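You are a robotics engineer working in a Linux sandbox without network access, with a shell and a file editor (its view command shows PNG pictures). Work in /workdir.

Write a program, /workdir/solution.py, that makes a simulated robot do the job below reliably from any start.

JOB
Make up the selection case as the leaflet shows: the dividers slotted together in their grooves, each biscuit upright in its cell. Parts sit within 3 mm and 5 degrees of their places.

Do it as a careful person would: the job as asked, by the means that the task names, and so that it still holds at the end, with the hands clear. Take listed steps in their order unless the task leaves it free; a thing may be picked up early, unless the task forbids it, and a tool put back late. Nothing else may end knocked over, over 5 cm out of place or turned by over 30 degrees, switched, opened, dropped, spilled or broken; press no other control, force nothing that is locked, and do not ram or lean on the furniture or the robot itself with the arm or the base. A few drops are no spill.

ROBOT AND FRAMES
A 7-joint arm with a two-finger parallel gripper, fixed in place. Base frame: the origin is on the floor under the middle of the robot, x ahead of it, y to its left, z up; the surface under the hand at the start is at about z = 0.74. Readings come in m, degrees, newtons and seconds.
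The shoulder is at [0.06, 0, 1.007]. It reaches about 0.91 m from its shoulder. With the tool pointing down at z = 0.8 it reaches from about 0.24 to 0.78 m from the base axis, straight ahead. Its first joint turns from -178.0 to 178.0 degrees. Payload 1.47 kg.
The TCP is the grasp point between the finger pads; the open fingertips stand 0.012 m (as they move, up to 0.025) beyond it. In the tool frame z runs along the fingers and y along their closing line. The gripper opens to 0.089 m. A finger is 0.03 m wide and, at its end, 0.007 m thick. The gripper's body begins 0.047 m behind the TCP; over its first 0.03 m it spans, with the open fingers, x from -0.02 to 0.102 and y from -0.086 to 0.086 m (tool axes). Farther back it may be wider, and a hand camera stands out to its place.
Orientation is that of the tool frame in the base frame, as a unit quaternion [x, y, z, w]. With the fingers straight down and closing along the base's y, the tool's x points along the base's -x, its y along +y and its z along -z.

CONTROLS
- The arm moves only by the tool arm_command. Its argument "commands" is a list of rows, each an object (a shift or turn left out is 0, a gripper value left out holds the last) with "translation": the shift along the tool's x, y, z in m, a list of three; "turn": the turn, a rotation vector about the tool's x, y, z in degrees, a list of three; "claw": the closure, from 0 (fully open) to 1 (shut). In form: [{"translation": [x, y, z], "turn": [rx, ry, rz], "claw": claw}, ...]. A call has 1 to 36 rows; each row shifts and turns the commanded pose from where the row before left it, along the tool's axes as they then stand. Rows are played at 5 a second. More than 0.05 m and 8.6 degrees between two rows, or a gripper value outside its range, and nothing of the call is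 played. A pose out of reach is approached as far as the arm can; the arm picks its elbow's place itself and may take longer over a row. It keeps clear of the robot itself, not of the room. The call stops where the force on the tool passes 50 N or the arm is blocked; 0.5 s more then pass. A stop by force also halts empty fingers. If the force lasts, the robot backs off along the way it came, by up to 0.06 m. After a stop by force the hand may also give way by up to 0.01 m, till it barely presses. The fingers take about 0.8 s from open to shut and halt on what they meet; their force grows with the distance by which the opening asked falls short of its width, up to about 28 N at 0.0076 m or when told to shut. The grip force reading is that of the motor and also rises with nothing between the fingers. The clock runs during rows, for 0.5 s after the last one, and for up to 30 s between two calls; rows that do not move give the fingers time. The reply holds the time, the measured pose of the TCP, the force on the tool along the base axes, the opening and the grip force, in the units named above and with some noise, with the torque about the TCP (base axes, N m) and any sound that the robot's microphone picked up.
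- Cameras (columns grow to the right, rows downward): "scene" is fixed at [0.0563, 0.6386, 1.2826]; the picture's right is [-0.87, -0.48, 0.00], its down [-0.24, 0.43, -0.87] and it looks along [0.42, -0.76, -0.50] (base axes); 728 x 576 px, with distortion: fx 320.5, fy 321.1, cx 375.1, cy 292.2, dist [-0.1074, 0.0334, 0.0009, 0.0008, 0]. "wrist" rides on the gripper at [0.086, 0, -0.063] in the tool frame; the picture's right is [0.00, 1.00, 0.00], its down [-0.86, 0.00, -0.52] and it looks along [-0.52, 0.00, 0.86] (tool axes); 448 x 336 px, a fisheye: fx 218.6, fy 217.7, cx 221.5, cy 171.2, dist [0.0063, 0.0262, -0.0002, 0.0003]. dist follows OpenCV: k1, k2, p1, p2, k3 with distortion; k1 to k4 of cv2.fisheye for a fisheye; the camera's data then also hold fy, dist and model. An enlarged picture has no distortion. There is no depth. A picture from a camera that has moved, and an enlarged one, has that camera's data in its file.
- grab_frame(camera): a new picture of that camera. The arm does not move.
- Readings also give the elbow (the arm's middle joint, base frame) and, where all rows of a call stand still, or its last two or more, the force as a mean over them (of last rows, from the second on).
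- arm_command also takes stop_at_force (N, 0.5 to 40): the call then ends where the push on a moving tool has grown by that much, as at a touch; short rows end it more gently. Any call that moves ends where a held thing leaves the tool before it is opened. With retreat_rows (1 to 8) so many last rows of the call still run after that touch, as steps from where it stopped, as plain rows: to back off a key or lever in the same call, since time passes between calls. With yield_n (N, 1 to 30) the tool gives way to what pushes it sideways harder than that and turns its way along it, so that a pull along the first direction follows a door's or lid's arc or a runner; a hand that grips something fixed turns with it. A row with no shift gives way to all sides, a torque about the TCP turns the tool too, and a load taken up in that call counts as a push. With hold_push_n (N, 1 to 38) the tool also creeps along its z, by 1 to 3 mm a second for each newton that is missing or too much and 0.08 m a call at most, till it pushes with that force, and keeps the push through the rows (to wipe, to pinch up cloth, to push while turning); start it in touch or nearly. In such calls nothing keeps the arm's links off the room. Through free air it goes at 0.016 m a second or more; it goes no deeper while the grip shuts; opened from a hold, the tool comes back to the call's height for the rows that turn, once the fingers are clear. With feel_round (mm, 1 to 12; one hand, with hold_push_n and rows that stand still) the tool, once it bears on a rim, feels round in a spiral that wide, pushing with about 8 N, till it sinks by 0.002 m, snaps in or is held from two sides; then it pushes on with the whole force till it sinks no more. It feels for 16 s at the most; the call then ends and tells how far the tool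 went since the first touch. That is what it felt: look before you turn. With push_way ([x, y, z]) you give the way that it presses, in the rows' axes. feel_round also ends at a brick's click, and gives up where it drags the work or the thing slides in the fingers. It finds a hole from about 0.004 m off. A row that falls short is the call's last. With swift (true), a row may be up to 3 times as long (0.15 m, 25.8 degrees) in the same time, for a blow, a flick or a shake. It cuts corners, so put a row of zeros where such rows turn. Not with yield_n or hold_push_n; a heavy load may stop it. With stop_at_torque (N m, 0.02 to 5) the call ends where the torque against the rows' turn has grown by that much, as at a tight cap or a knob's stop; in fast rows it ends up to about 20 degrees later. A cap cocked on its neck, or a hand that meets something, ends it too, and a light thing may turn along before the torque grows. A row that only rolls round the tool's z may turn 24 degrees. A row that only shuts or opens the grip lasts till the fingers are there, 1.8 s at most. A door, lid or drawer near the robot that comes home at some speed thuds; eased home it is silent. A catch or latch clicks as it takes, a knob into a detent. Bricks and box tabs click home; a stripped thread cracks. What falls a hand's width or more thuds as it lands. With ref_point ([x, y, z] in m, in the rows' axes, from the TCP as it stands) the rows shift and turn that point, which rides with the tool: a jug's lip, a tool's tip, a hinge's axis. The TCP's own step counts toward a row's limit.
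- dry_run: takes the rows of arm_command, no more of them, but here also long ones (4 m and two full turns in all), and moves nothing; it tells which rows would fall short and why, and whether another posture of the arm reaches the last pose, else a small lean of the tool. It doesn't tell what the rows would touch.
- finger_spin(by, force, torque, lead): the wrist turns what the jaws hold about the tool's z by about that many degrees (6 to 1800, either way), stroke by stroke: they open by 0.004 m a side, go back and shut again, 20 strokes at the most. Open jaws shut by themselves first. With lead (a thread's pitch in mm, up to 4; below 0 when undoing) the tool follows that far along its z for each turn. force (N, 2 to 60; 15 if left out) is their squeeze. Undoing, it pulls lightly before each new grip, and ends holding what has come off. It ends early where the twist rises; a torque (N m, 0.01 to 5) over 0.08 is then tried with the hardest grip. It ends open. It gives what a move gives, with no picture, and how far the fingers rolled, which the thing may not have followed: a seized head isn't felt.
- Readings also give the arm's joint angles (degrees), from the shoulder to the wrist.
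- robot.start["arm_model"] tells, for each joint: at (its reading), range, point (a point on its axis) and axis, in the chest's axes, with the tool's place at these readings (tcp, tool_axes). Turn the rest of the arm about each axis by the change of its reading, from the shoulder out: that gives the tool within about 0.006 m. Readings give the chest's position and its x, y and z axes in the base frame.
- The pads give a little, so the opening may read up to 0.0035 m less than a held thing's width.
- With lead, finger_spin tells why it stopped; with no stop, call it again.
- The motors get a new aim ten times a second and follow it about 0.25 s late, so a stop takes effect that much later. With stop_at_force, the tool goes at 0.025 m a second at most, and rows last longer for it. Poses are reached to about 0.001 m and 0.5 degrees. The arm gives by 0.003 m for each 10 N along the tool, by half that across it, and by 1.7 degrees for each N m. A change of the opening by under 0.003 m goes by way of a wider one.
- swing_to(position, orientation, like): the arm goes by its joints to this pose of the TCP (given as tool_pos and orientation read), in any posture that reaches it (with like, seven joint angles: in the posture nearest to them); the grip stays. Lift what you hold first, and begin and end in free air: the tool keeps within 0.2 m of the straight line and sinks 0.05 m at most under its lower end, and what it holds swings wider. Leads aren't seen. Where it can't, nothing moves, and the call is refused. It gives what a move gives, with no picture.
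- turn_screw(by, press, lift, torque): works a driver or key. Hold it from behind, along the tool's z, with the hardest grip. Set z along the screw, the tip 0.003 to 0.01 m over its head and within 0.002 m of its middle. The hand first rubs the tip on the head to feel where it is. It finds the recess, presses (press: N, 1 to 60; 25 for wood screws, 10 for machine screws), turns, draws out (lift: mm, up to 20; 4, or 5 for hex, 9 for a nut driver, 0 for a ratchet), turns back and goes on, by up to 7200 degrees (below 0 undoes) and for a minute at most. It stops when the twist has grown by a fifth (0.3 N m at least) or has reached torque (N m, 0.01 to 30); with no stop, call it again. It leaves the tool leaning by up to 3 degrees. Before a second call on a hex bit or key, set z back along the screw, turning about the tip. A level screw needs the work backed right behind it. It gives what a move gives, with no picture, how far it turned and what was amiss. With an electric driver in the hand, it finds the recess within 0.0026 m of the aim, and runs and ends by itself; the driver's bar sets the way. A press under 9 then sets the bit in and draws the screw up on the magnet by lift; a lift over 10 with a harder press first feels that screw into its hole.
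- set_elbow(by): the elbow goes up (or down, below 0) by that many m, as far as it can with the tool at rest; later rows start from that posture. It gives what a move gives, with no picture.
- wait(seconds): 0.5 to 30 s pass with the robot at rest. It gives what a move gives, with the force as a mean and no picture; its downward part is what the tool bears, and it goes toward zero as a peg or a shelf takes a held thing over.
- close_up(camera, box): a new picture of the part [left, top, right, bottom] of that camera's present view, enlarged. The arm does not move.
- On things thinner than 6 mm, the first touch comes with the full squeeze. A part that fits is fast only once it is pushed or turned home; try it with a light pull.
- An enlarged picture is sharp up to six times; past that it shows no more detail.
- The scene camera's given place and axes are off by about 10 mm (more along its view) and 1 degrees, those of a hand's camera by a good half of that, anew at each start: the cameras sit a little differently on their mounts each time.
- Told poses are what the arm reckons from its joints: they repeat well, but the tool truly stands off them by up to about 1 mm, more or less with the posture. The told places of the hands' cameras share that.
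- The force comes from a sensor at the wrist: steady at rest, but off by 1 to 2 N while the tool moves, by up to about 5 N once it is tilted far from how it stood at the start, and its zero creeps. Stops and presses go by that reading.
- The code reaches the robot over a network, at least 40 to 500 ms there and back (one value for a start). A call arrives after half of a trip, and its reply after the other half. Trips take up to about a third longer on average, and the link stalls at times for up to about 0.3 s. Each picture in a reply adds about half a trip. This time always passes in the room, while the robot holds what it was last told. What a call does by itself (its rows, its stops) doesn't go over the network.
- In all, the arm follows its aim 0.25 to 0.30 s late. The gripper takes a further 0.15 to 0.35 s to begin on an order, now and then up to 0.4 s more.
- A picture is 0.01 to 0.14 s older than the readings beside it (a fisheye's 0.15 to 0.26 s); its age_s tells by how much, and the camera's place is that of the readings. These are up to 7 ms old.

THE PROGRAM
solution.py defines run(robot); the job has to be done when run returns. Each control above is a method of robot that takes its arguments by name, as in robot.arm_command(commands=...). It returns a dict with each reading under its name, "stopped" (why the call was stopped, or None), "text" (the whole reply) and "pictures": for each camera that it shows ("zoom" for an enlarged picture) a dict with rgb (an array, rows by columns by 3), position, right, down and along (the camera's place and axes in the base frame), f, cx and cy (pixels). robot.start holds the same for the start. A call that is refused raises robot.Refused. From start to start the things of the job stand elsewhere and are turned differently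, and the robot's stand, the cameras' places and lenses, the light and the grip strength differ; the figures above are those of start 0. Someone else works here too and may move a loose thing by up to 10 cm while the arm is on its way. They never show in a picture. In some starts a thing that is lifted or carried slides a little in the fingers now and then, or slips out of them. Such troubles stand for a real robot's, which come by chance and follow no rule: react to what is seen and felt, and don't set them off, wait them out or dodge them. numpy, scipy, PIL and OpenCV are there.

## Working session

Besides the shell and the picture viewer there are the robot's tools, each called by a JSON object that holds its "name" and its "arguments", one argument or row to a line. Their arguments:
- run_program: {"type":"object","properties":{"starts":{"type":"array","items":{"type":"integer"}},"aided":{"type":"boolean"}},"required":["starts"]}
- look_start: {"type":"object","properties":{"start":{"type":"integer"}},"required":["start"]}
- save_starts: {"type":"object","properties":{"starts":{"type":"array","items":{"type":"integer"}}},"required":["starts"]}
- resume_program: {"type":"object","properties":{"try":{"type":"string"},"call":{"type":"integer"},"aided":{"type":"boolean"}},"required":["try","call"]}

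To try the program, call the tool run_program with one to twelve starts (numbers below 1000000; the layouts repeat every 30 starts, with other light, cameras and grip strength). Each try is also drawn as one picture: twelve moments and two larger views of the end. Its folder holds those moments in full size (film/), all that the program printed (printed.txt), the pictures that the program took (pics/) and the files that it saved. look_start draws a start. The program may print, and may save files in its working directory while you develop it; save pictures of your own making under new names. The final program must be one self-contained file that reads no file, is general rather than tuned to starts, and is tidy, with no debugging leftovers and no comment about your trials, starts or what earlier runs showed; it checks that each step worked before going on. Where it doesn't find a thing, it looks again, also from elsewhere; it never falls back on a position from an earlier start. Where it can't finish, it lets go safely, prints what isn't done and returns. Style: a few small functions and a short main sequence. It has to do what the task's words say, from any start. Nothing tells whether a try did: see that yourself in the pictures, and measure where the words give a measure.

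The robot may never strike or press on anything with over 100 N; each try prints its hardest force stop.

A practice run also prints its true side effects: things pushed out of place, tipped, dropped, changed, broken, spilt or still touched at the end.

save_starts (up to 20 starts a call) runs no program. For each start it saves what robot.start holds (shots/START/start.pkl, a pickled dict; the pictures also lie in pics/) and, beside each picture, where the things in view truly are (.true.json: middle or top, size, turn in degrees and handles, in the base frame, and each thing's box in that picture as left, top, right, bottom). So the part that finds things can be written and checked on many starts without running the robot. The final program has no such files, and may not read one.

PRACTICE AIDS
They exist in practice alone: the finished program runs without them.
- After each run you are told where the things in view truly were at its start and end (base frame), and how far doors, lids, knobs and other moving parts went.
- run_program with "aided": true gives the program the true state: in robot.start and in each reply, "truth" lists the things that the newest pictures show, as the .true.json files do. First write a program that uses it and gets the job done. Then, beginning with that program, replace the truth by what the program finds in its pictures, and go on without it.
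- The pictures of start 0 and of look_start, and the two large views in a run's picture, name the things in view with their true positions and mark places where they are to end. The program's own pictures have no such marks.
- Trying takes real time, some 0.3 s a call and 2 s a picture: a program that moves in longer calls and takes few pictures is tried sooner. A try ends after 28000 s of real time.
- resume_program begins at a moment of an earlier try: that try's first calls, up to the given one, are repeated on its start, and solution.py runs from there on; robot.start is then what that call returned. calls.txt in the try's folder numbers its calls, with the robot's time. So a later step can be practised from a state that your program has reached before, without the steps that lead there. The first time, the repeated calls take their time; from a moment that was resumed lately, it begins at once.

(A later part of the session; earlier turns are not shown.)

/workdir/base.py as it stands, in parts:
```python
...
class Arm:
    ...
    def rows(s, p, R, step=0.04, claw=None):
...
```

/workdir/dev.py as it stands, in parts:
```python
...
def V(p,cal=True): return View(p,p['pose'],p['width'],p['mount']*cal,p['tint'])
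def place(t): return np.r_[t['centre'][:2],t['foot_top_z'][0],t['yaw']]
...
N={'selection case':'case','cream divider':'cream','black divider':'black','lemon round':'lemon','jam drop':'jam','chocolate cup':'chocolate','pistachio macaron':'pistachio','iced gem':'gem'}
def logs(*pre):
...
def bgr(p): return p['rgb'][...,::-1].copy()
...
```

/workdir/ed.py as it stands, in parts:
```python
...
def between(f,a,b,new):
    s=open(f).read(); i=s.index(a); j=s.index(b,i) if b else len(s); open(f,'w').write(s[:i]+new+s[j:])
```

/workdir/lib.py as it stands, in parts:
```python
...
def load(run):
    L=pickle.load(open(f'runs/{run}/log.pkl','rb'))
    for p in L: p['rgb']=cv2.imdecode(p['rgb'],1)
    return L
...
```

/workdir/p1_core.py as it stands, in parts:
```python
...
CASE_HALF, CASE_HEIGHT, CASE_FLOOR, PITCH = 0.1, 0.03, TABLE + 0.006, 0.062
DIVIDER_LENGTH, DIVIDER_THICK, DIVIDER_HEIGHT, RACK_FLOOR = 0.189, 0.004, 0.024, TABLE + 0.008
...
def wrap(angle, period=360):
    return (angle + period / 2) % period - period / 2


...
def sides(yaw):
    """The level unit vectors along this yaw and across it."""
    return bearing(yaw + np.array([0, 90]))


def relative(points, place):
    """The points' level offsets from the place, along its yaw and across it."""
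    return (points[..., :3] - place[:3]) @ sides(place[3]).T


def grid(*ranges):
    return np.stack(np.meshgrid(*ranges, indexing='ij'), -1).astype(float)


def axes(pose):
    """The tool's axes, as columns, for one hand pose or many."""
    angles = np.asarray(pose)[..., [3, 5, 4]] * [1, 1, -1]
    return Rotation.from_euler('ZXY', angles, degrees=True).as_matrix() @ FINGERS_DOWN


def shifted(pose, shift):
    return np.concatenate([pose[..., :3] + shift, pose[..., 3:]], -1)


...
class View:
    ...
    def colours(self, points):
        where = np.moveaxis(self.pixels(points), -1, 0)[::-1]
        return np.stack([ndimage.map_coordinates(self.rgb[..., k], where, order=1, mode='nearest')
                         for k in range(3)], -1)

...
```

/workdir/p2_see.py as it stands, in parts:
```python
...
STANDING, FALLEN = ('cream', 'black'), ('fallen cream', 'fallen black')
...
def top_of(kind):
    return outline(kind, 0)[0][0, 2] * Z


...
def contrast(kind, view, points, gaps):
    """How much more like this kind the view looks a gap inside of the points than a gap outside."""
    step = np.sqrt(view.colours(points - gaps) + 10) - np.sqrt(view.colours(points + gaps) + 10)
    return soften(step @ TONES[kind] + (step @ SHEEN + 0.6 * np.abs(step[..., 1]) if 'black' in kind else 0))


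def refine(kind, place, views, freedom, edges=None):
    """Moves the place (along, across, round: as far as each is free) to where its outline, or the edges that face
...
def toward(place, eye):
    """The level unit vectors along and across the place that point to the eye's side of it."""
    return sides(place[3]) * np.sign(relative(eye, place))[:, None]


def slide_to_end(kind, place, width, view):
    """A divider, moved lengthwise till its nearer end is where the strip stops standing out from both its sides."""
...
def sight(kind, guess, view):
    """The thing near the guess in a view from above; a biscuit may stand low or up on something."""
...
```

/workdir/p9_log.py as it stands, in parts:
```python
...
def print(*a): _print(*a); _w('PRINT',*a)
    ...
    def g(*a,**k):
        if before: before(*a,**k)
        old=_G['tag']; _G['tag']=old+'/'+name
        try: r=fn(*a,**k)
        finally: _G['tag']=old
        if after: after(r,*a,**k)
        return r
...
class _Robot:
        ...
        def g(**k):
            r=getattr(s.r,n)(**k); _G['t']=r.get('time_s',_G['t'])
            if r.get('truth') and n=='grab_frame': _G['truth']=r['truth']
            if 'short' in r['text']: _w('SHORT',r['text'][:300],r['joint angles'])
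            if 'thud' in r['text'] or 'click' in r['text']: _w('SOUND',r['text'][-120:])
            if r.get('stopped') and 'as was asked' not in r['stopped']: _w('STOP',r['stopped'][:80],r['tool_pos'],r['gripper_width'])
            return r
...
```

```bash
cd /workdir && cat p4_job.py
```

```text
# ---------------------------------------------------------------- handling

# The hand poses in which a thing can be taken, and the fingers' opening as they come, hold and leave.
Hold = namedtuple('Hold', 'poses wide shut free')


def hold_for(bench, thing):
    kind, place, _ = thing
    foot, lengthwise = place[:3], place[3] + np.array([0, 180])
    if kind in STANDING:
        return Hold(reaching(foot + 0.018 * Z, 0.014, lengthwise, range(0, 36, 5), (0, -3, 3)), 0.026, 0.0, 0.02)
    if kind in FALLEN:
        return Hold(reaching(foot - 0.001 * Z, 0.0247, lengthwise, range(0, 36, 5)), 0.033, 0.02, 0.033)
    if bench.over_case(place) and foot[2] < CASE_FLOOR + 0.01:
        inward = -np.clip(wrap(relative(place, bench.case), PITCH), -0.0025, 0.0025) @ sides(bench.case[3])
        tips = np.r_[foot[:2], CASE_FLOOR + 0.0185] + inward
        return Hold(reaching(tips, 0.0237, bench.case[3] + np.arange(0, 360, 90), range(0, 21, 5)), 0.0425, 0.032, 0.0425)
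    if kind in TUMBLED:
        return Hold(reaching(foot + 0.015 * Z, 0.016, lengthwise, (-15, 20, 40, 60)), 0.064, 0.033, 0.054)
    headings = range(-150, 151, 10)
    return Hold(np.r_[reaching(foot + 0.0155 * Z, 0.0237, headings, range(0, 21, 5)),
                      reaching(foot + 0.0175 * Z, 0.018, headings, range(25, 71, 5))], 0.054, 0.034, 0.0425)


def landings(thing, grasp, goal):
    """The hand poses that bring a thing, taken with this grasp, onto the goal."""
    kind, place, _ = thing
    if kind in FALLEN:
        turns = np.array([180 * (abs(wrap(grasp[3] - place[3])) > 90)])
    else:
        turns = np.arange(0, 360, 180 if kind in STANDING else 90)
    held = (grasp[:3] - place[:3]) @ sides(grasp[3])[0], grasp[2] - place[2] - 0.012
    turned = grid(wrap(goal[3] + turns), [grasp[4]], (0, -3, 3) if kind in STANDING else [0]).reshape(-1, 3)
    offsets = Rotation.from_euler('ZX', turned[:, ::2], degrees=True).apply([held[0], 0, held[1]])
    return np.c_[goal[:3] + 0.012 * Z + offsets, turned]


def plan_grasp(bench, thing, part):
    """The grasp that suits both the taking and the placing."""
    hold, goal = hold_for(bench, thing), bench.goal(bench.bridge(thing.kind) if thing.kind in FALLEN else part)
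    ends = np.concatenate([landings(thing, grasp, goal) for grasp in hold.poses])
    placing = bench.effort(ends, hold.free, goal).reshape(len(hold.poses), -1).min(1)
    return bench.choose(hold.poses, hold.wide, thing.place, np.minimum(placing, 100))


def approach(arm, bench, guess, part):
    """Confirms and measures a thing from two sides. Gives it, with the hand near its grasp, or else None."""
    arm.grip(hold_for(bench, guess).wide)
    above = bench.look_from(viewpoints(plan_grasp(bench, guess, part), part.kind)[0])
    cup = next(cups(guess.kind, [above], guess.place, (0.05, 0.05)), None) if guess.kind in TUMBLED else None
    kinds = [kind for kind in SEARCHES if kind.endswith(part.kind)]
    thing = max((sight(kind, guess.place, above) for kind in kinds), key=lambda thing: thing.score)
    if thing.score < SEEN:
        return cup
    aside = bench.look_from(viewpoints(plan_grasp(bench, thing, part), part.kind)[1])
    if bench.over_case(thing.place):
        bench.track_case([above, aside])
    thing = triangulate(thing, above, aside)
    if thing.score < SEEN or thing.kind == 'lemon' and not shows_dough(thing.place, aside):
        return cup
    return top_to_left(thing, above) if thing.kind in FALLEN else thing


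def find(arm, bench, part):
    """Goes to a thing of the part's kind, and looks round afresh where there is none as expected."""
    for shift, tries in ((None, 1), (0.0, 4), (0.06, 6)):
        if shift is not None:
            bench.survey(shift)
        for _ in range(tries):
            guess = bench.take_guess(part.kind)
            with contextlib.suppress(OutOfReach):
                thing = guess and approach(arm, bench, guess, part)
                if thing:
                    return thing
    raise Missing('it is not to be found within reach')


def sits_at(thing, goal, tolerance):
    kind, place, score = thing
    aligned = kind in TOPPINGS or abs(wrap(place[3] - goal[3], 360 if kind in FALLEN else 180)) < 5
    down = place[2] - goal[2] < (0.003 if kind in STANDING else 0.01)
    return score >= SEEN and aligned and down and apart(place, goal) < tolerance


def release(arm, opening):
    arm.grip(opening)
    arm.move(backed(arm.pose, 0.022), hover(arm.pose), step=0.02)


def pick(arm, bench, grasp, hold):
    """Takes hold and lifts; gives the pose in which the fingers shut."""
    bench.travel(hover(grasp))
    arm.grip(hold.wide)
    arm.settle(backed(grasp, 0.022 + 0.01 * (abs(grasp[5]) > 10)))
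    short = arm.lower(grasp, force=4)
    if short < 0.01:
        if short > 0.0015:
            arm.move(shifted(arm.pose, 0.001 * Z))
        arm.grip(hold.shut)
    grasp = arm.pose
    if not arm.holding:
        release(arm, hold.wide)
        raise Trouble('the fingers did not get hold of it')
    arm.move(shifted(grasp, 0.025 * Z), step=0.01)
    return grasp


def set_down(arm, bench, pose, opening):
    bench.travel(hover(pose))
    arm.lower(shifted(pose, -0.002 * Z))
    release(arm, opening)


def put_aside(arm, bench, thing, grasp):
    """Sets a held biscuit down where it is easy to take; a tumbled one gets a quarter turn on the way."""
    if thing.kind in TUMBLED:
        grasp = reaching(thing.place[:3] + 0.012 * Z, 0.016, [0], [62])[0]
    spot = bench.free_spot(thing.place, grasp)
    set_down(arm, bench, shifted(grasp, spot[:3] - thing.place[:3]), 0.054)
    return Thing(thing.kind, spot, 1.0)


def carry(arm, bench, part, thing, grasp, opening):
    """Brings the held thing over its goal, and gives its landing pose once the case is seen to be there."""
    def landing():
        return bench.choose(landings(thing, grasp, bench.goal(part)), opening, bench.goal(part))

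    for attempt in range(5):
        views = [bench.look_from(pose) for pose in viewpoints(landing(), 'case')]
        if not arm.holding:
            raise Trouble('it slipped out of the fingers')
        if bench.track_case(views):
            return landing()
        if attempt % 2:
            bench.survey()
    raise Trouble('the case cannot be measured')


def slot_in(arm, landing):
    """Pushes a divider home; where it catches, it is tried a little farther along."""
    for nudge in (0, 0.0015, -0.0015, 0.003, -0.003):
        aim = shifted(landing, nudge * bearing(landing[3]) - 0.002 * Z)
        arm.settle(shifted(aim, 0.033 * Z))
        height = arm.lower(aim, force=5)
        for _ in range(2):
            if height > 0.006:
                height = arm.lower(aim, force=6)
        if height < 0.01:
            return
    raise Trouble('the divider does not go into its grooves')


def stand_in(arm, landing):
    """Lowers a thing in the case, as deep as the fingers fit between the walls."""
    tips = landing[2] + fingertip(arm.opening) * axes(landing)[2, 2] - CASE_FLOOR
    aim = shifted(landing, max(0.018 - tips, 0) * Z)
    arm.settle(shifted(aim, 0.03 * Z))
    if arm.lower(aim) > 0.009 and arm.lower(aim) > 0.009:
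        raise Trouble('something is in its way in the case')
    if apart(arm.pose, aim) > 0.0004:
        arm.move(np.r_[aim[:2], arm.pose[2:]])


def bring(arm, bench, part, thing):
    """Takes the thing to the part's place, or to a halt on the way there. Gives it as it should then stand."""
    hold, grasp = hold_for(bench, thing), plan_grasp(bench, thing, part)
    if thing.kind in FALLEN and sits_at(thing, bench.goal(bench.bridge(thing.kind)), 0.004):
        hold = Hold(scoops(thing.place), 0.026, 0.0, 0.02)
        grasp = bench.choose(hold.poses, hold.wide, thing.place)
        thing = Thing(part.kind, shifted(grasp[:4], -0.028 * Z), thing.score)
    elif thing.kind in FALLEN:
        part = bench.bridge(thing.kind)
    grasp = pick(arm, bench, grasp, hold)
    arm.taken_from = grasp, hold.wide
    if thing.kind in TUMBLED or thing.kind in TOPPINGS and grasp[4] > 22:  # such a lean does not fit into a cell
        return put_aside(arm, bench, thing, grasp)
    landing = carry(arm, bench, part, thing, grasp, hold.free)
    (slot_in if part.kind in STANDING else stand_in)(arm, landing)
    release(arm, hold.free)
    return Thing(part.kind, bench.goal(part), 1.0)


def free_hand(arm, bench):
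    """Eases the arm where its elbow has wandered far round, and puts back what a failed step left in the hand."""
    if abs(arm.reading['joint angles'][2]) > 60:
        with contextlib.suppress(Trouble):
            bench.travel(np.r_[REST[:3], arm.pose[3], 0, 0])
        arm.unwind()
    if arm.holding:
        set_down(arm, bench, *arm.taken_from)


def title(part):
    return f'{part.kind} {"divider" if part.kind in STANDING else "biscuit"} for place {part.along, part.across}'


def install(arm, bench, part):
    """Fetches the part and puts it in the case, till it is seen to sit in its place; tells whether it does."""
    for attempt in range(12):
        try:
            free_hand(arm, bench)
            thing = find(arm, bench, part)
            tolerance = 0.02 if part.kind in STANDING else 0.002 if attempt < 5 else 0.0025
            if thing.kind == part.kind and sits_at(thing, bench.goal(part), tolerance):
                bench.done.append(part)
                return True
            moved = bring(arm, bench, part, thing)
            bench.loose.append(moved)
        except Trouble as trouble:
            print(f'{title(part)}: {trouble}')
            if isinstance(trouble, Missing):
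                break
            bench.loose = []
    return False


# ---------------------------------------------------------------- the job

def get_ready(arm, bench):
    arm.unwind()
    for shift in (0.0, 0.0, 0.06):
        with contextlib.suppress(Trouble):
            return bench.tune_camera(shift)
    raise Trouble('the case cannot be made out')


def fill_case(arm, bench):
    for part in PARTS:
        if part not in bench.done and not install(arm, bench, part) and part.kind in STANDING:
            raise Trouble('the biscuits cannot go in without the dividers')


def look_over(arm, bench):
    """Checks the filled case, and sees again to each biscuit that no longer seems to sit in its place."""
    free_hand(arm, bench)
    arm.grip(OPEN)
    views = bench.case_views()
    if not bench.track_case(views):
        bench.survey()
    for part in [part for part in bench.done if part.kind in TOPPINGS
                 and not sits_at(measure(part.kind, bench.goal(part), views), bench.goal(part), 0.0022)]:
        bench.done.remove(part)
        bench.loose.append(Thing(part.kind, bench.goal(part), 1.0))
        install(arm, bench, part)


def run(robot):
    arm = Arm(robot)
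    bench = Bench(arm)
    try:
        get_ready(arm, bench)
        fill_case(arm, bench)
        look_over(arm, bench)
    except (Trouble, robot.Refused) as trouble:
        print(f'Stopped: {trouble}')
    with contextlib.suppress(Trouble, robot.Refused):
        free_hand(arm, bench)
        bench.travel(REST)
    left = [title(part) for part in PARTS if part not in bench.done]
    print('Not done: ' + ', '.join(left) if left else 'The selection case is made up.')
```

```bash
cd /workdir && cat p9_log.py && cat build.py && cat dev.py && cat t_div3.py && cat rep.py && cat inj_turn.py && cat ed.py && ls runs | tail -30
```

```text
# ================= development only =================
import pickle as _pk, traceback as _tb, time as _time
np.set_printoptions(suppress=True, linewidth=220, precision=4)
_N={'selection case':'case','cream divider':'cream','black divider':'black','lemon round':'lemon','jam drop':'jam','chocolate cup':'chocolate','pistachio macaron':'pistachio','iced gem':'gem'}
_f=open('trace.txt','w'); _G={'truth':[],'log':[],'t':0,'tag':''}; _print=print
def _w(*a): _print('%6.1f'%_G['t'],*a,file=_f,flush=True)
def print(*a): _print(*a); _w('PRINT',*a)
def _true(kind,p):
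    T=[t for t in _G['truth'] if _N.get(t['name'])==kind.split()[-1]]
    return min(T,key=lambda t:np.hypot(*(np.array(t['centre'][:2])-p[:2]))) if T else None
def _err(th):
    t=_true(th.kind,th.place); s='%s %s s%.2f'%(th.kind,th.place,th.score)
    if t: s+=' err %s dyaw %.1f tilt %s'%(((th.place[:3]-np.r_[t['centre'][:2],t['foot_top_z'][0]])*1e3).round(1),wrap(th.place[3]-t['yaw'],180)*(th.kind not in TOPPINGS),t['tilt'])
    return s
def _hook(owner,name,before=None,after=None):
    get=(lambda:owner[name]) if isinstance(owner,dict) else (lambda:getattr(owner,name))
    try: fn=get()
    except (KeyError,AttributeError): return
    def g(*a,**k):
        if before: before(*a,**k)
        old=_G['tag']; _G['tag']=old+'/'+name
        try: r=fn(*a,**k)
        finally: _G['tag']=old
        if after: after(r,*a,**k)
        return r
    owner.__setitem__(name,g) if isinstance(owner,dict) else setattr(owner,name,g)
class _Robot:
    def __init__(s,r): s.r=r; s.start=r.start; s.Refused=r.Refused
    def __getattr__(s,n):
        def g(**k):
            r=getattr(s.r,n)(**k); _G['t']=r.get('time_s',_G['t'])
            if r.get('truth') and n=='grab_frame': _G['truth']=r['truth']
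            if 'short' in r['text']: _w('SHORT',r['text'][:300],r['joint angles'])
            if 'thud' in r['text'] or 'click' in r['text']: _w('SOUND',r['text'][-120:])
            if r.get('stopped') and 'as was asked' not in r['stopped']: _w('STOP',r['stopped'][:80],r['tool_pos'],r['gripper_width'])
            return r
        return g
def _looked(v,arm):
    _G['log'].append(dict(v.picture,rgb=cv2.imencode('.png',v.picture['rgb'])[1],tag=_G['tag'],part=tuple(_G.get('part',())),pose=v.pose,width=v.opening,mount=arm.mount,tint=arm.tint,truth=_G['truth'],time=_G['t'],joints=arm.reading['joint angles']))
_g=globals()
_hook(Arm,'look',after=_looked)
_hook(Bench,'__init__',after=lambda r,b,a:_G.update(bench=b,arm=a))
_hook(Arm,'lower',after=lambda r,a,p,**k:_w('   lower',((a.pose-p)[:3]*1e3).round(1),a.reading['ft_force']))
_hook(Bench,'scan',before=lambda *a:_w('scan'))
_hook(Bench,'list_loose',after=lambda r,b,*a:_w('loose',' '.join('%s(%.2f,%.2f)%.2f'%(t.kind[:3]+t.kind[4:7]*(' ' in t.kind),*t.place[:2],t.score) for t in b.loose)))
_hook(Bench,'free_spot',after=lambda r,*a:_w('  spot',r))
_hook(_g,'calibrate',after=lambda r,*a:_w('cal',r))
_hook(_g,'measure',after=lambda r,*a,**k:'sight' in _G['tag'] or 'triang' in _G['tag'] or _w('  measure',len(_G['log'])-1,_G['tag'].split('/')[-1],_err(r)))
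_hook(_g,'sight',after=lambda r,*a,**k:_w('  sight',len(_G['log'])-1,_err(r)))
_hook(_g,'triangulate',after=lambda r,*a,**k:_w('  tri',len(_G['log'])-1,_err(r)))
_hook(Arm,'unwind',before=lambda a:_w('UNWIND',a.reading['joint angles']))
_hook(_g,'stand_in',after=lambda r,a,p:_w('   stood',((a.pose-p)[:3]*1e3).round(1)))
_hook(_g,'install',before=lambda a,b,p:(_G.update(part=p),_w('INSTALL',tuple(p))))
_hook(_g,'pick',after=lambda r,a,*x:_w('  picked',r,a.opening,a.reading['grasp_force']))
_hook(_g,'sits_at',after=lambda r,t,g,tol:apart(t.place,g)<0.03 and _w('  SITS',r,t.kind,(np.r_[relative(t.place,g),t.place[2]-g[2]]*1e3).round(1),'s%.2f'%t.score))
_hook(_g,'top_to_left',after=lambda r,*a:_w('  top_to_left',r.place))
for _n in ('set_down','look_over'): _hook(_g,_n,before=lambda *a,_n=_n,**k:_w('  '+_n.upper()))
#INJECT
_run=run
def run(robot):
    try:
        _run(_Robot(robot)); _G['arm'].look(); b=_G['bench']; C=_true('case',b.case)
        if C:
            b.case=np.r_[C['centre'][:2],TABLE,b.case[3]+wrap(C['yaw']-b.case[3],180)]; o=[]
            for p in PARTS:
                g=b.goal(p); t=_true(p.kind,g); o.append((np.linalg.norm(np.r_[t['centre'][:2],t['foot_top_z'][0]]-g[:3])*1e3,t['tilt']) if t else (999,0))
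            _w('END',np.array(o)[:,0].round(1),'tilt',np.array(o)[:,1].max(),'cpu',round(_time.process_time()))
    except Exception: _w('CRASH',_tb.format_exc())
    finally: _pk.dump(_G['log'],open('log.pkl','wb'))
import sys
s=''.join(open(f).read() for f in ('p1_core.py','p2_see.py','p3_plan.py','p4_job.py'))
if sys.argv[1:]!=['final']: s+=open('p9_log.py').read().replace('#INJECT',''.join(open(f).read() for f in sys.argv[1:]))
open('solution.py','w').write(s); compile(s,'solution.py','exec'); print(s.count('\n'),'lines')
import pickle,numpy as np,cv2,sys,time
from mont import mont
np.set_printoptions(suppress=True, linewidth=220, precision=2)
for f in ('p1_core.py','p2_see.py','p3_plan.py'):
    try: exec(compile(open(f).read(),f,'exec'))
    except FileNotFoundError: pass
def data():
    F=pickle.load(open('fish.pkl','rb')); M=pickle.load(open('mounts.pkl','rb'))
    for r in F:
        for p in F[r]: p['mount'],p['tint']=M[r]; p['run']=r[9:]
    return F
def V(p,cal=True): return View(p,p['pose'],p['width'],p['mount']*cal,p['tint'])
def place(t): return np.r_[t['centre'][:2],t['foot_top_z'][0],t['yaw']]
def true(p,name,near=None):
    near=p['pose'] if near is None else near
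    return min((place(t) for t in p['truth'] if t['name']==name),key=lambda q:apart(q,near))
N={'selection case':'case','cream divider':'cream','black divider':'black','lemon round':'lemon','jam drop':'jam','chocolate cup':'chocolate','pistachio macaron':'pistachio','iced gem':'gem'}
def logs(*pre):
    import glob
    from lib import load
    out={}
    for q in pre:
        for d in sorted(glob.glob(f'runs/{q}*')):
            r=d[5:]; out[r]=load(r)
            for i,p in enumerate(out[r]): p['mount'],p['tint']=out[r][-1]['mount'],out[r][-1]['tint']; p['run']=r; p['i']=i
    return out
def truths(p,kind): return [place(t) for t in p['truth'] if N.get(t['name'])==kind]
def scans(L):
    S=[p for p in L if p['tag'].endswith('scan')]; return [S[i:i+4] for i in range(0,len(S)-3,4)]
def bgr(p): return p['rgb'][...,::-1].copy()
def crop(p,c,R=30,k=3,pts=()):
    v=V(p); c=v.pixels(c).round().astype(int)
    im=cv2.resize(cv2.getRectSubPix(bgr(p),(2*R+1,2*R+1),(float(c[0]),float(c[1]))),None,fx=k,fy=k,interpolation=cv2.INTER_CUBIC)
    for q in (v.pixels(pts) if len(pts) else ()): cv2.circle(im,tuple(((q-c+R+0.5)*k-0.5).round().astype(int)),1,(255,0,0),-1)
    return im
from dev import *
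import dev; dev._DBG=G={}
D=logs(*sys.argv[1:]); rng=np.random.default_rng(0); out={}; bad=[]
for r,L in D.items():
    for a,b in zip(L,L[1:]):
        if not(a['part'] and a['part'][0] in STANDING and 0.024<a['width']<0.036 and a['tag'].endswith('/install')): continue
        k=a['part'][0]; va,vb=V(a),V(b); rel=relative(b['pose'],a['pose'])
        prev=L[a['i']-1]
        if prev['tag']==a['tag'] and abs(prev['width']-a['width'])<0.002 and 0.03<apart(prev['pose'],a['pose'])<0.075 and prev['pose'][2]-a['pose'][2]>0.002 and abs(prev['pose'][3]-a['pose'][3])<8 and prev.get('above'): continue
        if a['pose'][2]<0.85: continue
        a['above']=1
        side=b['tag']==a['tag'] and 0.04<abs(rel[1])<0.07 and abs(rel[0])<0.03 and b['pose'][2]<a['pose'][2]
        tip=a['pose'][:3]+0.014*axes(a['pose'])[:,2]; g=np.r_[tip[:2],RACK_FLOOR,a['pose'][3]]
        TT=[t for t in a['truth'] if N.get(t['name'])==k and (abs(relative(place(t),g))<[0.04,0.02]).all() and abs(wrap(t['yaw']-g[3],180))<10]
        S=[sight(q,g,va) for q in (k,'fallen '+k)]; s=max(S,key=lambda t:t.score); S[1]=S[1]._replace(score=G.get(s.kind,0)); m=triangulate(s,va,vb) if side and s.kind==k and s.score>0.1 else s
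        if not TT and max(s.score,m.score)>0.33: bad.append((r[:3]+r[-3:],a['i'],k,'none',0,np.round([S[0].score,S[1].score,m.score],2),m.place))
        if not TT: out.setdefault((k,'none'),[]).append((S[0].score,S[1].score,m.score,0,0,0)); continue
        T=TT[0]; cls='fallen' if 20<T['tilt']<160 else 'case' if T['foot_top_z'][0]<0.747 else 'rack'
        P=place(T)
        if cls=='fallen': P[2]=T['centre'][2]-0.002
        e=np.r_[relative(m.place,np.r_[P[:3],g[3]]),m.place[2]-P[2]]*1e3
        out.setdefault((k,cls+'2'*(m is not s)),[]).append((S[0].score,S[1].score,m.score,*e))
        if (cls!='case' and abs(e[0])>2.2) or abs(e[1])>2 or abs(e[2])>3 or m.score<0.2 or (cls=='fallen')!=(m.kind in FALLEN): bad.append((r[:3]+r[-3:],a['i'],k,cls,T['tilt'],np.round([S[0].score,S[1].score,m.score],2),e.round(1)))
for key in sorted(out):
    o=np.array(out[key]); print(*key,len(o),*(n+str(np.percentile(o[:,i],[0,50,100]).round(2).tolist()) for i,n in enumerate(('s','f','m'))),o[:,3:].mean(0).round(1),o[:,3:].std(0).round(1))

pickle.dump(bad,open('bad.pkl','wb'))
for x in [x for x in bad if x[3]=='rack'][:15]: print(*x)
import sys,glob,re
for f in sorted(glob.glob(f'runs/{sys.argv[1]}*/trace.txt'),key=lambda f:int(re.search(r'start(\d+)',f)[1])):
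    T=open(f).read().split('\n'); print(f.split('/')[1],'scans',sum(l.endswith(' scan') for l in T),'picks',sum(' picked' in l for l in T),'miss',sum(' sight' in l and 'fallen' not in l and float(re.search(r' s(-?[\d.]+)',l[14:])[1])<0.18 for l in T))
    for i,l in enumerate(T):
        if re.search('PRINT (?!The sel)|SHORT|SOUND|END|SITS False|top_to_left',l): print('  ',l[:170])
        if 'CRASH' in l: print('\n'.join(T[-6:]))
def run(robot):
    arm=Arm(robot); bench=Bench(arm); get_ready(arm,bench)
    def tr(kind,p):
        t=_true(kind,p); return np.r_[t['centre'][:2],t['foot_top_z'][0],t['yaw']],t['tilt']
    def pics(kind,p,h):
        g=reaching(p[:3]+0.0155*Z,0.0237,[h],[0])[0]
        _G['tag']='/lookout'; bench.travel(lookout(g)); arm.grip(0.054); arm.look(); p,tilt=tr(kind,p)
        g=reaching(p[:3]+0.0155*Z,0.0237,[h],[0])[0]
        _G['tag']='/hover'; bench.travel(hover(g)); arm.look(); _G['tag']=''; return tr(kind,p)
    state={}
    for kind in TOPPINGS:
        best=None
        for t in bench.loose:
            if t.kind!=kind or t.score<0.33 or bench.over_case(t.place): continue
            H=range(-150,151,10); c=t.place[:3]+0.02*Z
            e=bench.effort(reaching(c,0.016,H,[-25]),0.054,t.place)+bench.effort(reaching(c,0.016,H,[55]),0.054,t.place)
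            if best is None or e.min()<best[0]: best=(e.min(),t.place,H[e.argmin()])
        _w(kind,best)
        if best and best[0]<160: state[kind]=best[1:]
    for k in range(4):
        for kind,(p,h) in list(state.items()):
            _G['part']=(kind,k,0)
            try:
                p,tilt=pics(kind,p,np.clip(h+(0,90,20,45)[k]*(-1 if h>0 else 1),-100,100))
                a,b=reaching(p[:3]+0.017*Z,0.016,[h],[-25,55])
                g=pick(arm,bench,a,Hold(None,0.054,0.033,0.054)); w=arm.opening
                arm.move(shifted(b,0.02*Z)); s=arm.lower(shifted(b,-0.004*Z),force=2); release(arm,0.054); arm.look(); q,t2=tr(kind,p)
                _w('STROKE',kind,k,'tilt',tilt,'->',t2,'w',w,'short %.1f'%(s*1e3),'moved',(relative(q,np.r_[p[:3],h])*1e3).round(),_true(kind,p)['foot_top_z'],'joints',arm.reading['joint angles'])
                state[kind]=(q,h)
            except Trouble as e: _w('STROKE',kind,k,e)
        if k<3: bench.scan(0.02*k)
    bench.travel(np.array([0.5,0,1,90,0,0]))
def sub(f,a,b):
    s=open(f).read(); assert s.count(a)>=1,(f,a); open(f,'w').write(s.replace(a,b,1))
def between(f,a,b,new):
    s=open(f).read(); i=s.index(a); j=s.index(b,i) if b else len(s); open(f,'w').write(s[:i]+new+s[j:])
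012_start37
012_start38
012_start39
012_start40
012_start44
012_start46
012_start48
013_start61
013_start66
013_start75
014_start31
014_start32
014_start33
014_start34
014_start35
014_start37
014_start40
014_start41
014_start42
014_start46
014_start48
014_start49
015_start31
015_start34
015_start43
015_start45
015_start47
015_start48
015_start49
015_start60
```

```bash
cd /workdir && cp p2_see.py old/p2_see_c4.py && python3 - <<'E'
from ed import *
between('p2_see.py','def slide_to_end','def measure_divider','''def slide_to_end(kind, place, width, view):
    """A divider, moved lengthwise till its nearer end is at the edge where the strip stops standing out."""
    along, across = toward(place, view.eye)
    spans = np.arange(0.04, 0.135, 0.001)
    line = place[:3] + top_of(kind) + np.outer(spans, along)
    ridge = np.array([[contrast(kind, view, line + side * width / 2, side * gap) for gap in (0.0007, 0.0012, 0.002)]
                      for side in (across, -across)]).max(1).mean(0)
    fit = np.cumsum(ridge - np.median(ridge[:30]) * _K[0]) + _K[1] * contrast(kind, view, line, 0.0015 * along)
    return refine(kind, shifted(place, (spans[fit.argmax()] - DIVIDER_LENGTH / 2) * along), [view], (1, 0, 0), [along])


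''')
E
sed -i 's/^import dev; dev._DBG=G={}/import dev,os; dev._DBG=G={}; dev._K=eval(os.environ.get("K","(0.4,5)"))/' t_div3.py
for k in "(0.33,0)" "(0.45,0)" "(0.45,5)" "(0.45,12)"; do (K=$k python3 t_div3.py 014 015 > /tmp/o_$k.txt 2>&1 &) ; done; sleep 100; for k in "(0.33,0)" "(0.45,0)" "(0.45,5)" "(0.45,12)"; do echo $k; grep -v none "/tmp/o_$k.txt"; done; nproc
```

```text
(0.33,0)
black case 23 s[0.37, 0.47, 0.61] f[0.0, 0.83, 0.89] m[0.37, 0.47, 0.61] [4.  0.2 2. ] [9.7 0.6 0. ]
black case2 11 s[0.42, 0.48, 0.56] f[0.79, 0.83, 0.9] m[0.41, 0.47, 0.62] [ 2.   0.5 -0.5] [0.8 0.4 0.5]
black fallen 18 s[0.14, 0.15, 0.31] f[0.26, 0.63, 0.69] m[0.47, 0.53, 0.56] [-1.   0.2 -4.8] [1.3 0.4 4.5]
black rack 33 s[0.44, 0.52, 0.6] f[0.0, 0.78, 0.87] m[0.44, 0.52, 0.6] [1.8 0.1 0. ] [7.3 0.5 0. ]
black rack2 14 s[0.5, 0.56, 0.59] f[0.67, 0.76, 0.8] m[0.5, 0.56, 0.59] [0.7 0.3 0.2] [0.4 0.3 1. ]
cream case 25 s[0.35, 0.49, 0.55] f[0.61, 0.68, 0.76] m[0.35, 0.49, 0.55] [0.1 0.2 2. ] [0.6 0.4 0. ]
cream case2 30 s[0.37, 0.47, 0.62] f[0.5, 0.68, 0.78] m[0.36, 0.42, 0.5] [ 0.4 -0.   2.9] [0.9 0.5 5.4]
cream fallen 15 s[0.05, 0.12, 0.15] f[0.39, 0.54, 0.62] m[0.35, 0.49, 0.54] [0.1 0.  2.7] [1.1 0.6 1.2]
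cream rack 25 s[0.41, 0.49, 0.56] f[0.3, 0.44, 0.6] m[0.41, 0.49, 0.56] [0.1 0.1 0. ] [0.7 0.5 0. ]
cream rack2 18 s[0.42, 0.49, 0.55] f[0.26, 0.41, 0.49] m[0.29, 0.43, 0.49] [0.3 0.2 0.6] [0.7 0.5 0.8]
014t32 16 black rack 0 [0.52 0.   0.52] [42.8  0.7  0. ]
(0.45,0)
black case 23 s[0.37, 0.47, 0.61] f[0.73, 0.83, 0.89] m[0.37, 0.47, 0.61] [1.6 0.2 2. ] [0.6 0.6 0. ]
black case2 11 s[0.42, 0.48, 0.56] f[0.79, 0.83, 0.9] m[0.41, 0.47, 0.62] [ 2.1  0.5 -0.5] [0.8 0.4 0.5]
black fallen 18 s[0.14, 0.15, 0.31] f[0.26, 0.62, 0.69] m[0.47, 0.53, 0.56] [-1.   0.2 -4.8] [1.3 0.4 4.5]
black rack 33 s[0.44, 0.52, 0.6] f[0.62, 0.78, 0.87] m[0.44, 0.52, 0.6] [0.6 0.1 0. ] [0.5 0.5 0. ]
black rack2 14 s[0.5, 0.56, 0.59] f[0.67, 0.76, 0.8] m[0.5, 0.56, 0.59] [0.7 0.3 0.2] [0.4 0.3 1. ]
cream case 25 s[0.35, 0.49, 0.55] f[0.61, 0.68, 0.76] m[0.35, 0.49, 0.55] [0.1 0.2 2. ] [0.6 0.4 0. ]
cream case2 30 s[0.37, 0.47, 0.62] f[0.5, 0.68, 0.78] m[0.36, 0.42, 0.5] [ 0.4 -0.   2.9] [0.9 0.5 5.4]
cream fallen 15 s[0.05, 0.12, 0.15] f[0.39, 0.54, 0.62] m[0.35, 0.49, 0.54] [0.1 0.  2.7] [1.1 0.6 1.2]
cream rack 25 s[0.41, 0.49, 0.56] f[0.3, 0.44, 0.6] m[0.41, 0.49, 0.56] [0.1 0.1 0. ] [0.7 0.5 0. ]
cream rack2 18 s[0.42, 0.49, 0.55] f[0.26, 0.41, 0.49] m[0.29, 0.43, 0.49] [0.3 0.2 0.6] [0.7 0.5 0.8]
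(0.45,5)
black case 23 s[0.37, 0.47, 0.61] f[0.73, 0.83, 0.89] m[0.37, 0.47, 0.61] [1.6 0.2 2. ] [0.6 0.6 0. ]
black case2 11 s[0.42, 0.48, 0.56] f[0.79, 0.83, 0.9] m[0.41, 0.47, 0.62] [ 2.   0.5 -0.5] [0.8 0.4 0.5]
black fallen 18 s[0.14, 0.15, 0.31] f[0.26, 0.62, 0.69] m[0.47, 0.53, 0.56] [-1.   0.2 -4.8] [1.3 0.4 4.5]
black rack 33 s[0.44, 0.52, 0.6] f[0.62, 0.78, 0.86] m[0.44, 0.52, 0.6] [0.5 0.1 0. ] [0.5 0.5 0. ]
black rack2 14 s[0.5, 0.56, 0.59] f[0.67, 0.76, 0.8] m[0.5, 0.56, 0.59] [0.8 0.3 0.2] [0.4 0.3 1. ]
cream case 25 s[0.35, 0.49, 0.55] f[0.61, 0.68, 0.76] m[0.35, 0.49, 0.55] [0.2 0.2 2. ] [0.6 0.4 0. ]
cream case2 30 s[0.37, 0.47, 0.62] f[0.5, 0.68, 0.78] m[0.36, 0.42, 0.5] [ 0.4 -0.   2.9] [0.9 0.5 5.4]
cream fallen 15 s[0.05, 0.12, 0.15] f[0.39, 0.54, 0.62] m[0.35, 0.49, 0.54] [0.1 0.  2.7] [1.1 0.6 1.2]
cream rack 25 s[0.41, 0.49, 0.56] f[0.3, 0.44, 0.6] m[0.41, 0.49, 0.56] [0.1 0.1 0. ] [0.7 0.5 0. ]
cream rack2 18 s[0.42, 0.49, 0.55] f[0.26, 0.41, 0.49] m[0.29, 0.43, 0.49] [0.3 0.2 0.6] [0.7 0.5 0.8]
(0.45,12)
black case 23 s[0.37, 0.47, 0.61] f[0.73, 0.83, 0.89] m[0.37, 0.47, 0.61] [1.6 0.2 2. ] [0.6 0.6 0. ]
black case2 11 s[0.42, 0.48, 0.56] f[0.79, 0.83, 0.9] m[0.41, 0.47, 0.62] [ 2.   0.5 -0.5] [0.8 0.4 0.5]
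black fallen 18 s[0.14, 0.15, 0.31] f[0.26, 0.62, 0.69] m[0.47, 0.53, 0.56] [-1.   0.2 -4.8] [1.3 0.4 4.5]
black rack 33 s[0.44, 0.52, 0.6] f[0.62, 0.78, 0.86] m[0.44, 0.52, 0.6] [0.5 0.1 0. ] [0.5 0.5 0. ]
black rack2 14 s[0.5, 0.56, 0.59] f[0.67, 0.76, 0.8] m[0.5, 0.56, 0.59] [0.8 0.3 0.2] [0.4 0.3 1. ]
cream case 25 s[0.35, 0.49, 0.55] f[0.61, 0.68, 0.76] m[0.35, 0.49, 0.55] [0.2 0.2 2. ] [0.6 0.4 0. ]
cream case2 30 s[0.37, 0.47, 0.62] f[0.5, 0.68, 0.79] m[0.36, 0.42, 0.5] [ 0.4 -0.   2.9] [0.9 0.5 5.4]
cream fallen 15 s[0.05, 0.12, 0.15] f[0.39, 0.54, 0.62] m[0.35, 0.49, 0.54] [0.1 0.  2.7] [1.1 0.6 1.2]
cream rack 25 s[0.41, 0.49, 0.56] f[0.3, 0.44, 0.6] m[0.41, 0.49, 0.56] [0.1 0.1 0. ] [0.7 0.5 0. ]
cream rack2 18 s[0.42, 0.49, 0.55] f[0.26, 0.41, 0.49] m[0.29, 0.43, 0.49] [0.3 0.2 0.6] [0.7 0.5 0.8]
2
```

```bash
cd /workdir && sed -i 's/np.median(ridge\[:30\]) \* _K\[0\]) + _K\[1\] \*/0.45 * np.median(ridge[:30])) + 5 */' p2_see.py && python3 t_div3.py 014 015 | grep none; python3 -c "
import pickle,numpy as np
np.set_printoptions(suppress=True,precision=3)
for x in pickle.load(open('bad.pkl','rb')):
    if x[3]!='fallen': print(*x)
" | head -30
```

```text
black none 39 s[0.19, 0.28, 0.52] f[0.0, 0.27, 0.78] m[0.04, 0.28, 0.39] [0. 0. 0.] [0. 0. 0.]
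cream none 1 s[0.01, 0.01, 0.01] f[0.48, 0.48, 0.48] m[0.01, 0.01, 0.01] [0. 0. 0.] [0. 0. 0.]
014t48 22 black none 0 [0.39 0.4  0.39] [ 0.729  0.113  0.748 -1.865]
015t34 47 black none 0 [0.48 0.   0.09] [ 0.593 -0.355  0.74   0.156]
015t34 49 black none 0 [0.31 0.14 0.35] [ 0.598 -0.027  0.775  0.765]
015t34 59 black none 0 [0.24 0.09 0.35] [ 0.597 -0.026  0.767  0.737]
015t34 69 black none 0 [0.3  0.15 0.35] [ 0.601 -0.027  0.775  0.735]
015t34 80 black none 0 [0.31 0.16 0.34] [ 0.599 -0.027  0.775  0.785]
015t34 91 black none 0 [0.33 0.12 0.36] [ 0.601 -0.028  0.775  0.721]
015t34 101 black none 0 [0.33 0.13 0.34] [ 0.599 -0.027  0.775  0.794]
015t34 119 black none 0 [0.25 0.14 0.37] [ 0.6   -0.026  0.766  0.846]
015t34 136 black none 0 [0.24 0.13 0.34] [ 0.597 -0.026  0.766  0.779]
015t34 153 black none 0 [0.3  0.17 0.35] [ 0.6   -0.027  0.775  0.75 ]
015t34 163 black none 0 [0.24 0.11 0.36] [ 0.598 -0.028  0.775  0.771]
015t34 172 black none 0 [0.31 0.11 0.35] [ 0.584 -0.028  0.775  0.715]
015t34 174 black none 0 [0.52 0.   0.17] [ 0.762 -0.355  0.74   0.014]
015t34 191 black none 0 [0.33 0.11 0.35] [ 0.599 -0.027  0.775  0.736]
015t45 76 cream case 8 [0.46 0.5  0.42] [ 0.3 -0.  16.3]
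015t45 84 cream case 8 [0.49 0.6  0.39] [-1.2  0.5 16.6]
015t45 92 cream case 9 [0.54 0.6  0.45] [-2.2 -0.4 15.4]
015t45 96 cream case 8 [0.44 0.59 0.41] [ 2.6 -0.4 13.3]
015t45 104 cream case 8 [0.48 0.57 0.43] [ 1.2 -0.7 12.4]
```

```bash
cd /workdir && cat > t_none.py <<'E'
from dev import *
import dev; dev._DBG={}
D=logs('014_start48','015_start34'); ims=[]
for r,i in (('014_start48',22),('015_start34',49),('015_start34',119),('015_start34',45),('015_start34',51),('015_start34',53)):
    p=D[r][i]; im=bgr(p); cv2.putText(im,r+' %d'%i,(5,20),0,0.6,(0,0,255),2); ims.append(im)
    print(r,i,p['pose'],[(t['centre'],t['yaw'],t['tilt'],t['foot_top_z']) for t in p['truth'] if 'black' in t['name']])
cv2.imwrite('/tmp/a.png',np.vstack([np.hstack(ims[:3]),np.hstack(ims[3:])]))
E
python3 t_none.py; grep -n "sight\|tri\|loose\|PRINT" runs/015_start34/trace.txt | sed -n 28,50p | cut -c1-230
```

```text
014_start48 22 [ 0.73  0.14  0.86 -4.01  4.93  0.06] [([0.575, 0.458, 0.76], -61.0, 0, [0.748, 0.772]), ([0.61, 0.477, 0.76], -61.0, 0, [0.748, 0.772])]
015_start34 49 [ 0.6  -0.03  0.86  0.11 -0.   -0.23] [([0.582, 0.116, 0.758], -179.0, 0, [0.746, 0.77]), ([0.599, 0.265, 0.758], -7.0, 101, [0.74, 0.776])]
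015_start34 119 [ 0.59 -0.03  0.86 -0.23 -0.    0.  ] [([0.583, 0.116, 0.758], -179.0, 0, [0.746, 0.77]), ([0.599, 0.265, 0.758], -7.0, 101, [0.74, 0.776])]
015_start34 45 [ 0.59  0.21  0.85 -7.91 -0.    0.  ] [([0.582, 0.116, 0.758], -179.0, 0, [0.746, 0.77]), ([0.599, 0.265, 0.758], -7.0, 101, [0.74, 0.776])]
015_start34 51 [ 0.54 -0.21  1.02 89.86 14.95  0.18] [([0.582, 0.116, 0.758], -179.0, 0, [0.746, 0.77]), ([0.599, 0.265, 0.758], -7.0, 101, [0.74, 0.776])]
015_start34 53 [ 0.54  0.23  1.02 90.31 15.03 -0.12] [([0.582, 0.116, 0.758], -179.0, 0, [0.746, 0.77]), ([0.599, 0.265, 0.758], -7.0, 101, [0.74, 0.776])]
82: 262.8   sight 36 fallen black [  0.5923   0.1259   0.77   181.35  ] s0.06 err [10.3  9.9 24. ] dyaw 0.4 tilt 0
84: 264.6   tri 37 black [  0.5834   0.117    0.7453 181.5   ] s0.43 err [ 1.4  1.  -0.7] dyaw 0.5 tilt 0
87: 268.0   sight 38 black [  0.6261   0.364    0.748  -59.95  ] s0.44 err [ 0.1 -0.   0. ] dyaw 0.0 tilt 0
88: 268.0   sight 38 fallen black [  0.618    0.3588   0.755  -58.95  ] s-0.06 err [-8.  -5.2  7. ] dyaw 1.1 tilt 0
89: 269.9   tri 39 black [  0.6262   0.3638   0.7482 -59.9   ] s0.40 err [ 0.2 -0.2  0.2] dyaw 0.1 tilt 0
93: 284.4 PRINT black divider for place (-0.5, 0): stopped in row 10: the held thing left the tool; the commanded pose is now the measured one
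96: 296.8 loose bla(0.49,-0.14)0.37 bla(0.51,-0.34)0.34 bla(0.73,0.23)0.31 bla(0.74,-0.34)0.29 falen (0.59,0.27)0.63 falen (0.60,-0.03)0.33 falen (0.58,0.01)0.27 falen (0.73,0.22)0.25 lem(0.76,-0.16)0.59 jam(0.38,0.07)0.54 jam(0.5
97: 313.1   sight 44 black [ 0.5981  0.2748  0.748  -7.8   ] s0.12 err [-0.9  9.8  8. ] dyaw -0.8 tilt 101
98: 313.1   sight 44 fallen black [ 0.5975  0.2653  0.77   -7.85  ] s0.19 err [-1.5  0.3 30. ] dyaw -0.8 tilt 101
99: 314.9   tri 45 fallen black [ 0.5808  0.2674  0.7549 -7.25  ] s0.11 err [-18.2   2.4  14.9] dyaw -0.2 tilt 101
100: 319.9   sight 46 black [ 0.4825 -0.1614  0.748  90.2   ] s0.16 err [ -99.5 -277.4    2. ] dyaw 89.2 tilt 0
101: 319.9   sight 46 fallen black [ 0.4689 -0.1584  0.748  90.2   ] s0.03 err [-113.1 -274.4    2. ] dyaw 89.2 tilt 0
102: 323.9   sight 47 black [ 0.5232 -0.3538  0.748  -0.1   ] s0.20 err [ -58.8 -469.8    2. ] dyaw -1.1 tilt 0
103: 323.9   sight 47 fallen black [ 0.51  -0.34   0.748  0.   ] s0.00 err [ -72. -456.    2.] dyaw -1.0 tilt 0
104: 325.6   tri 48 black [ 0.5284 -0.3547  0.74   -0.15  ] s0.15 err [ -53.6 -470.7   -6. ] dyaw -1.1 tilt 0
105: 329.9   sight 49 black [ 0.6036 -0.0391  0.748   0.1   ] s0.30 err [  21.6 -155.1    2. ] dyaw -0.9 tilt 0
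106: 329.9   sight 49 fallen black [ 0.5989 -0.0267  0.748   0.15  ] s0.10 err [  16.9 -142.7    2. ] dyaw -0.9 tilt 0
107: 331.7   tri 50 black [ 0.607  -0.0397  0.74    0.1   ] s0.13 err [  25.  -155.7   -6. ] dyaw -0.9 tilt 0
110: 343.7 loose bla(0.48,-0.15)0.40 bla(0.60,0.27)0.23 bla(0.73,0.07)0.22 bla(0.96,-0.17)0.22 falen (0.59,0.27)0.59 falen (0.58,-0.04)0.37 falen (0.58,0.20)0.29 falen (0.88,-0.33)0.23 lem(0.76,-0.16)0.58 jam(0.57,-0.24)0.54 jam(0
111: 358.2   sight 55 black [ 0.5981  0.2752  0.748  -7.25  ] s0.17 err [-0.9 10.2  8. ] dyaw -0.2 tilt 101
112: 358.2   sight 55 fallen black [ 0.5981  0.2652  0.748  -6.85  ] s0.19 err [-0.9  0.2  8. ] dyaw 0.2 tilt 101
113: 360.0   tri 56 fallen black [ 0.5981  0.2646  0.74   -6.7   ] s0.04 err [-0.9 -0.4  0. ] dyaw 0.3 tilt 101
114: 365.2   sight 57 black [ 0.4791 -0.1638  0.748  89.95  ] s0.18 err [-102.9 -279.8    2. ] dyaw 88.9 tilt 0
```

View /tmp/a.png

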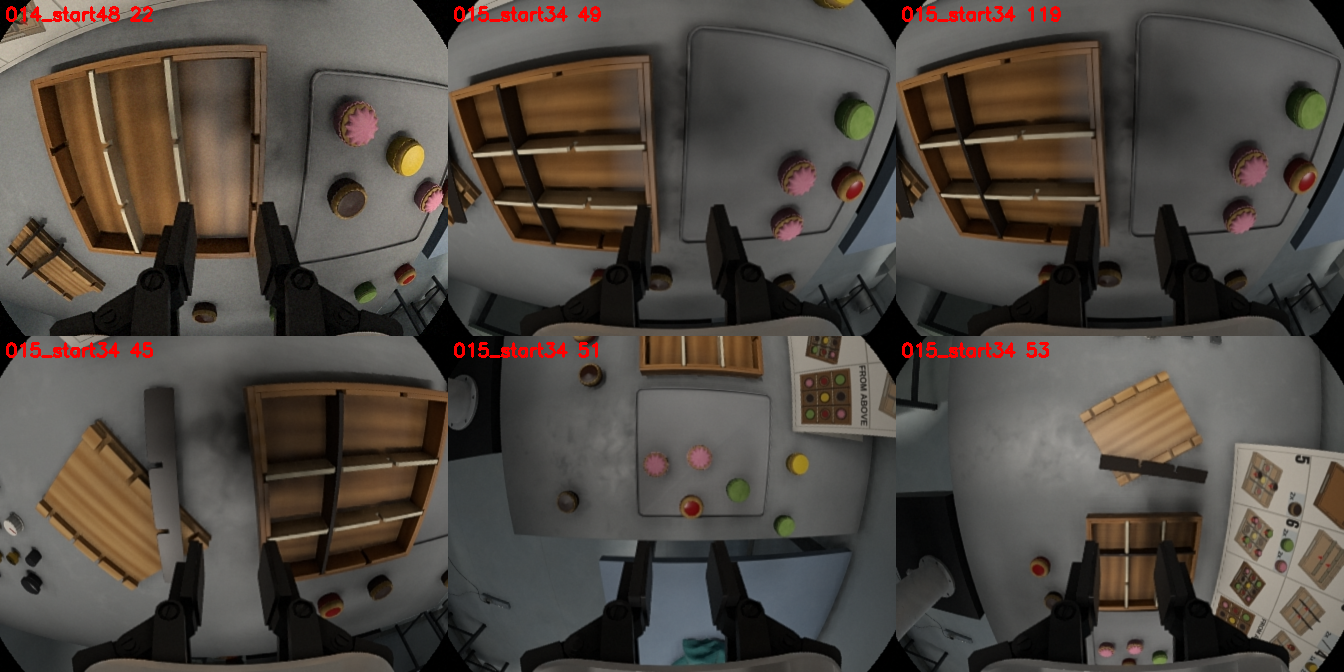

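```bash
cd /workdir && cat > t_notch.py <<'E'
from dev import *
import dev; dev._DBG=G={}
D=logs(*sys.argv[1:]); rows={}
for r,L in D.items():
    for a in L:
        if not(a['part'] and a['part'][0] in STANDING and 0.024<a['width']<0.036 and a['tag'].endswith('/install')) or a['pose'][2]<0.85: continue
        k=a['part'][0]; va=V(a)
        tip=a['pose'][:3]+0.014*axes(a['pose'])[:,2]; g=np.r_[tip[:2],RACK_FLOOR,a['pose'][3]]
        s=sight('fallen '+k,g,va)
        if s.score<0.16: continue
        TT=[t for t in a['truth'] if N.get(t['name'])==k and (abs(relative(place(t),s.place))<[0.04,0.01]).all() and abs(wrap(t['yaw']-g[3],180))<10 and 20<t['tilt']<160]
        notches = grid([-PITCH / 2, PITCH / 2], np.linspace(-0.005, 0.005, 21), [0.007, -0.007])
        points = np.stack([notches[..., 0] + notches[..., 1], notches[..., 2]], -1) @ sides(s.place[3])
        shade = np.sqrt(va.colours(s.place[:3] + DIVIDER_THICK * Z + points) + 10)
        lr=np.sort(shade.std(1).sum((0,2)))
        rows.setdefault((k,bool(TT)),[]).append((r[2:3]+r[-2:],a['i'],*np.round([s.score,G['fallen '+k],*lr,sight(k,g,va).score],2)))
for key in sorted(rows):
    print(key,len(rows[key])); seen={}
    for x in rows[key]:
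        seen[x[0]]=seen.get(x[0],0)+1
        if seen[x[0]]<=4: print('  ',*x)
E
python3 t_notch.py 012 013 014 015
```

```text
('black', False) 17
   431 34 0.2 0.15 1.08 1.68 0.45
   435 16 0.28 0.19 1.05 1.72 0.48
   437 42 0.23 0.1 1.22 1.59 0.49
   448 22 0.18 0.74 1.13 1.18 0.39
   448 28 0.16 0.74 1.13 2.62 0.28
   534 49 0.35 0.14 0.5 1.71 0.31
   534 59 0.35 0.09 1.13 1.6 0.24
   534 69 0.35 0.15 0.41 1.39 0.3
   534 80 0.34 0.16 0.66 0.88 0.31
('black', True) 18
   448 64 0.52 0.26 0.94 2.96 0.31
   534 44 0.47 0.6 0.32 3.36 0.15
   534 55 0.5 0.63 0.43 3.83 0.16
   534 65 0.49 0.64 0.45 4.72 0.14
   534 76 0.52 0.6 0.27 2.81 0.16
('cream', True) 15
   437 12 0.38 0.39 0.93 13.7 0.11
   437 18 0.35 0.42 0.98 13.6 0.09
   437 24 0.36 0.41 0.69 13.11 0.05
   437 27 0.46 0.62 0.46 11.59 0.12
   531 31 0.52 0.51 0.39 18.78 0.13
   531 37 0.49 0.57 0.67 18.08 0.12
   531 43 0.48 0.53 0.91 18.2 0.15
   531 49 0.5 0.54 0.56 18.19 0.11
```

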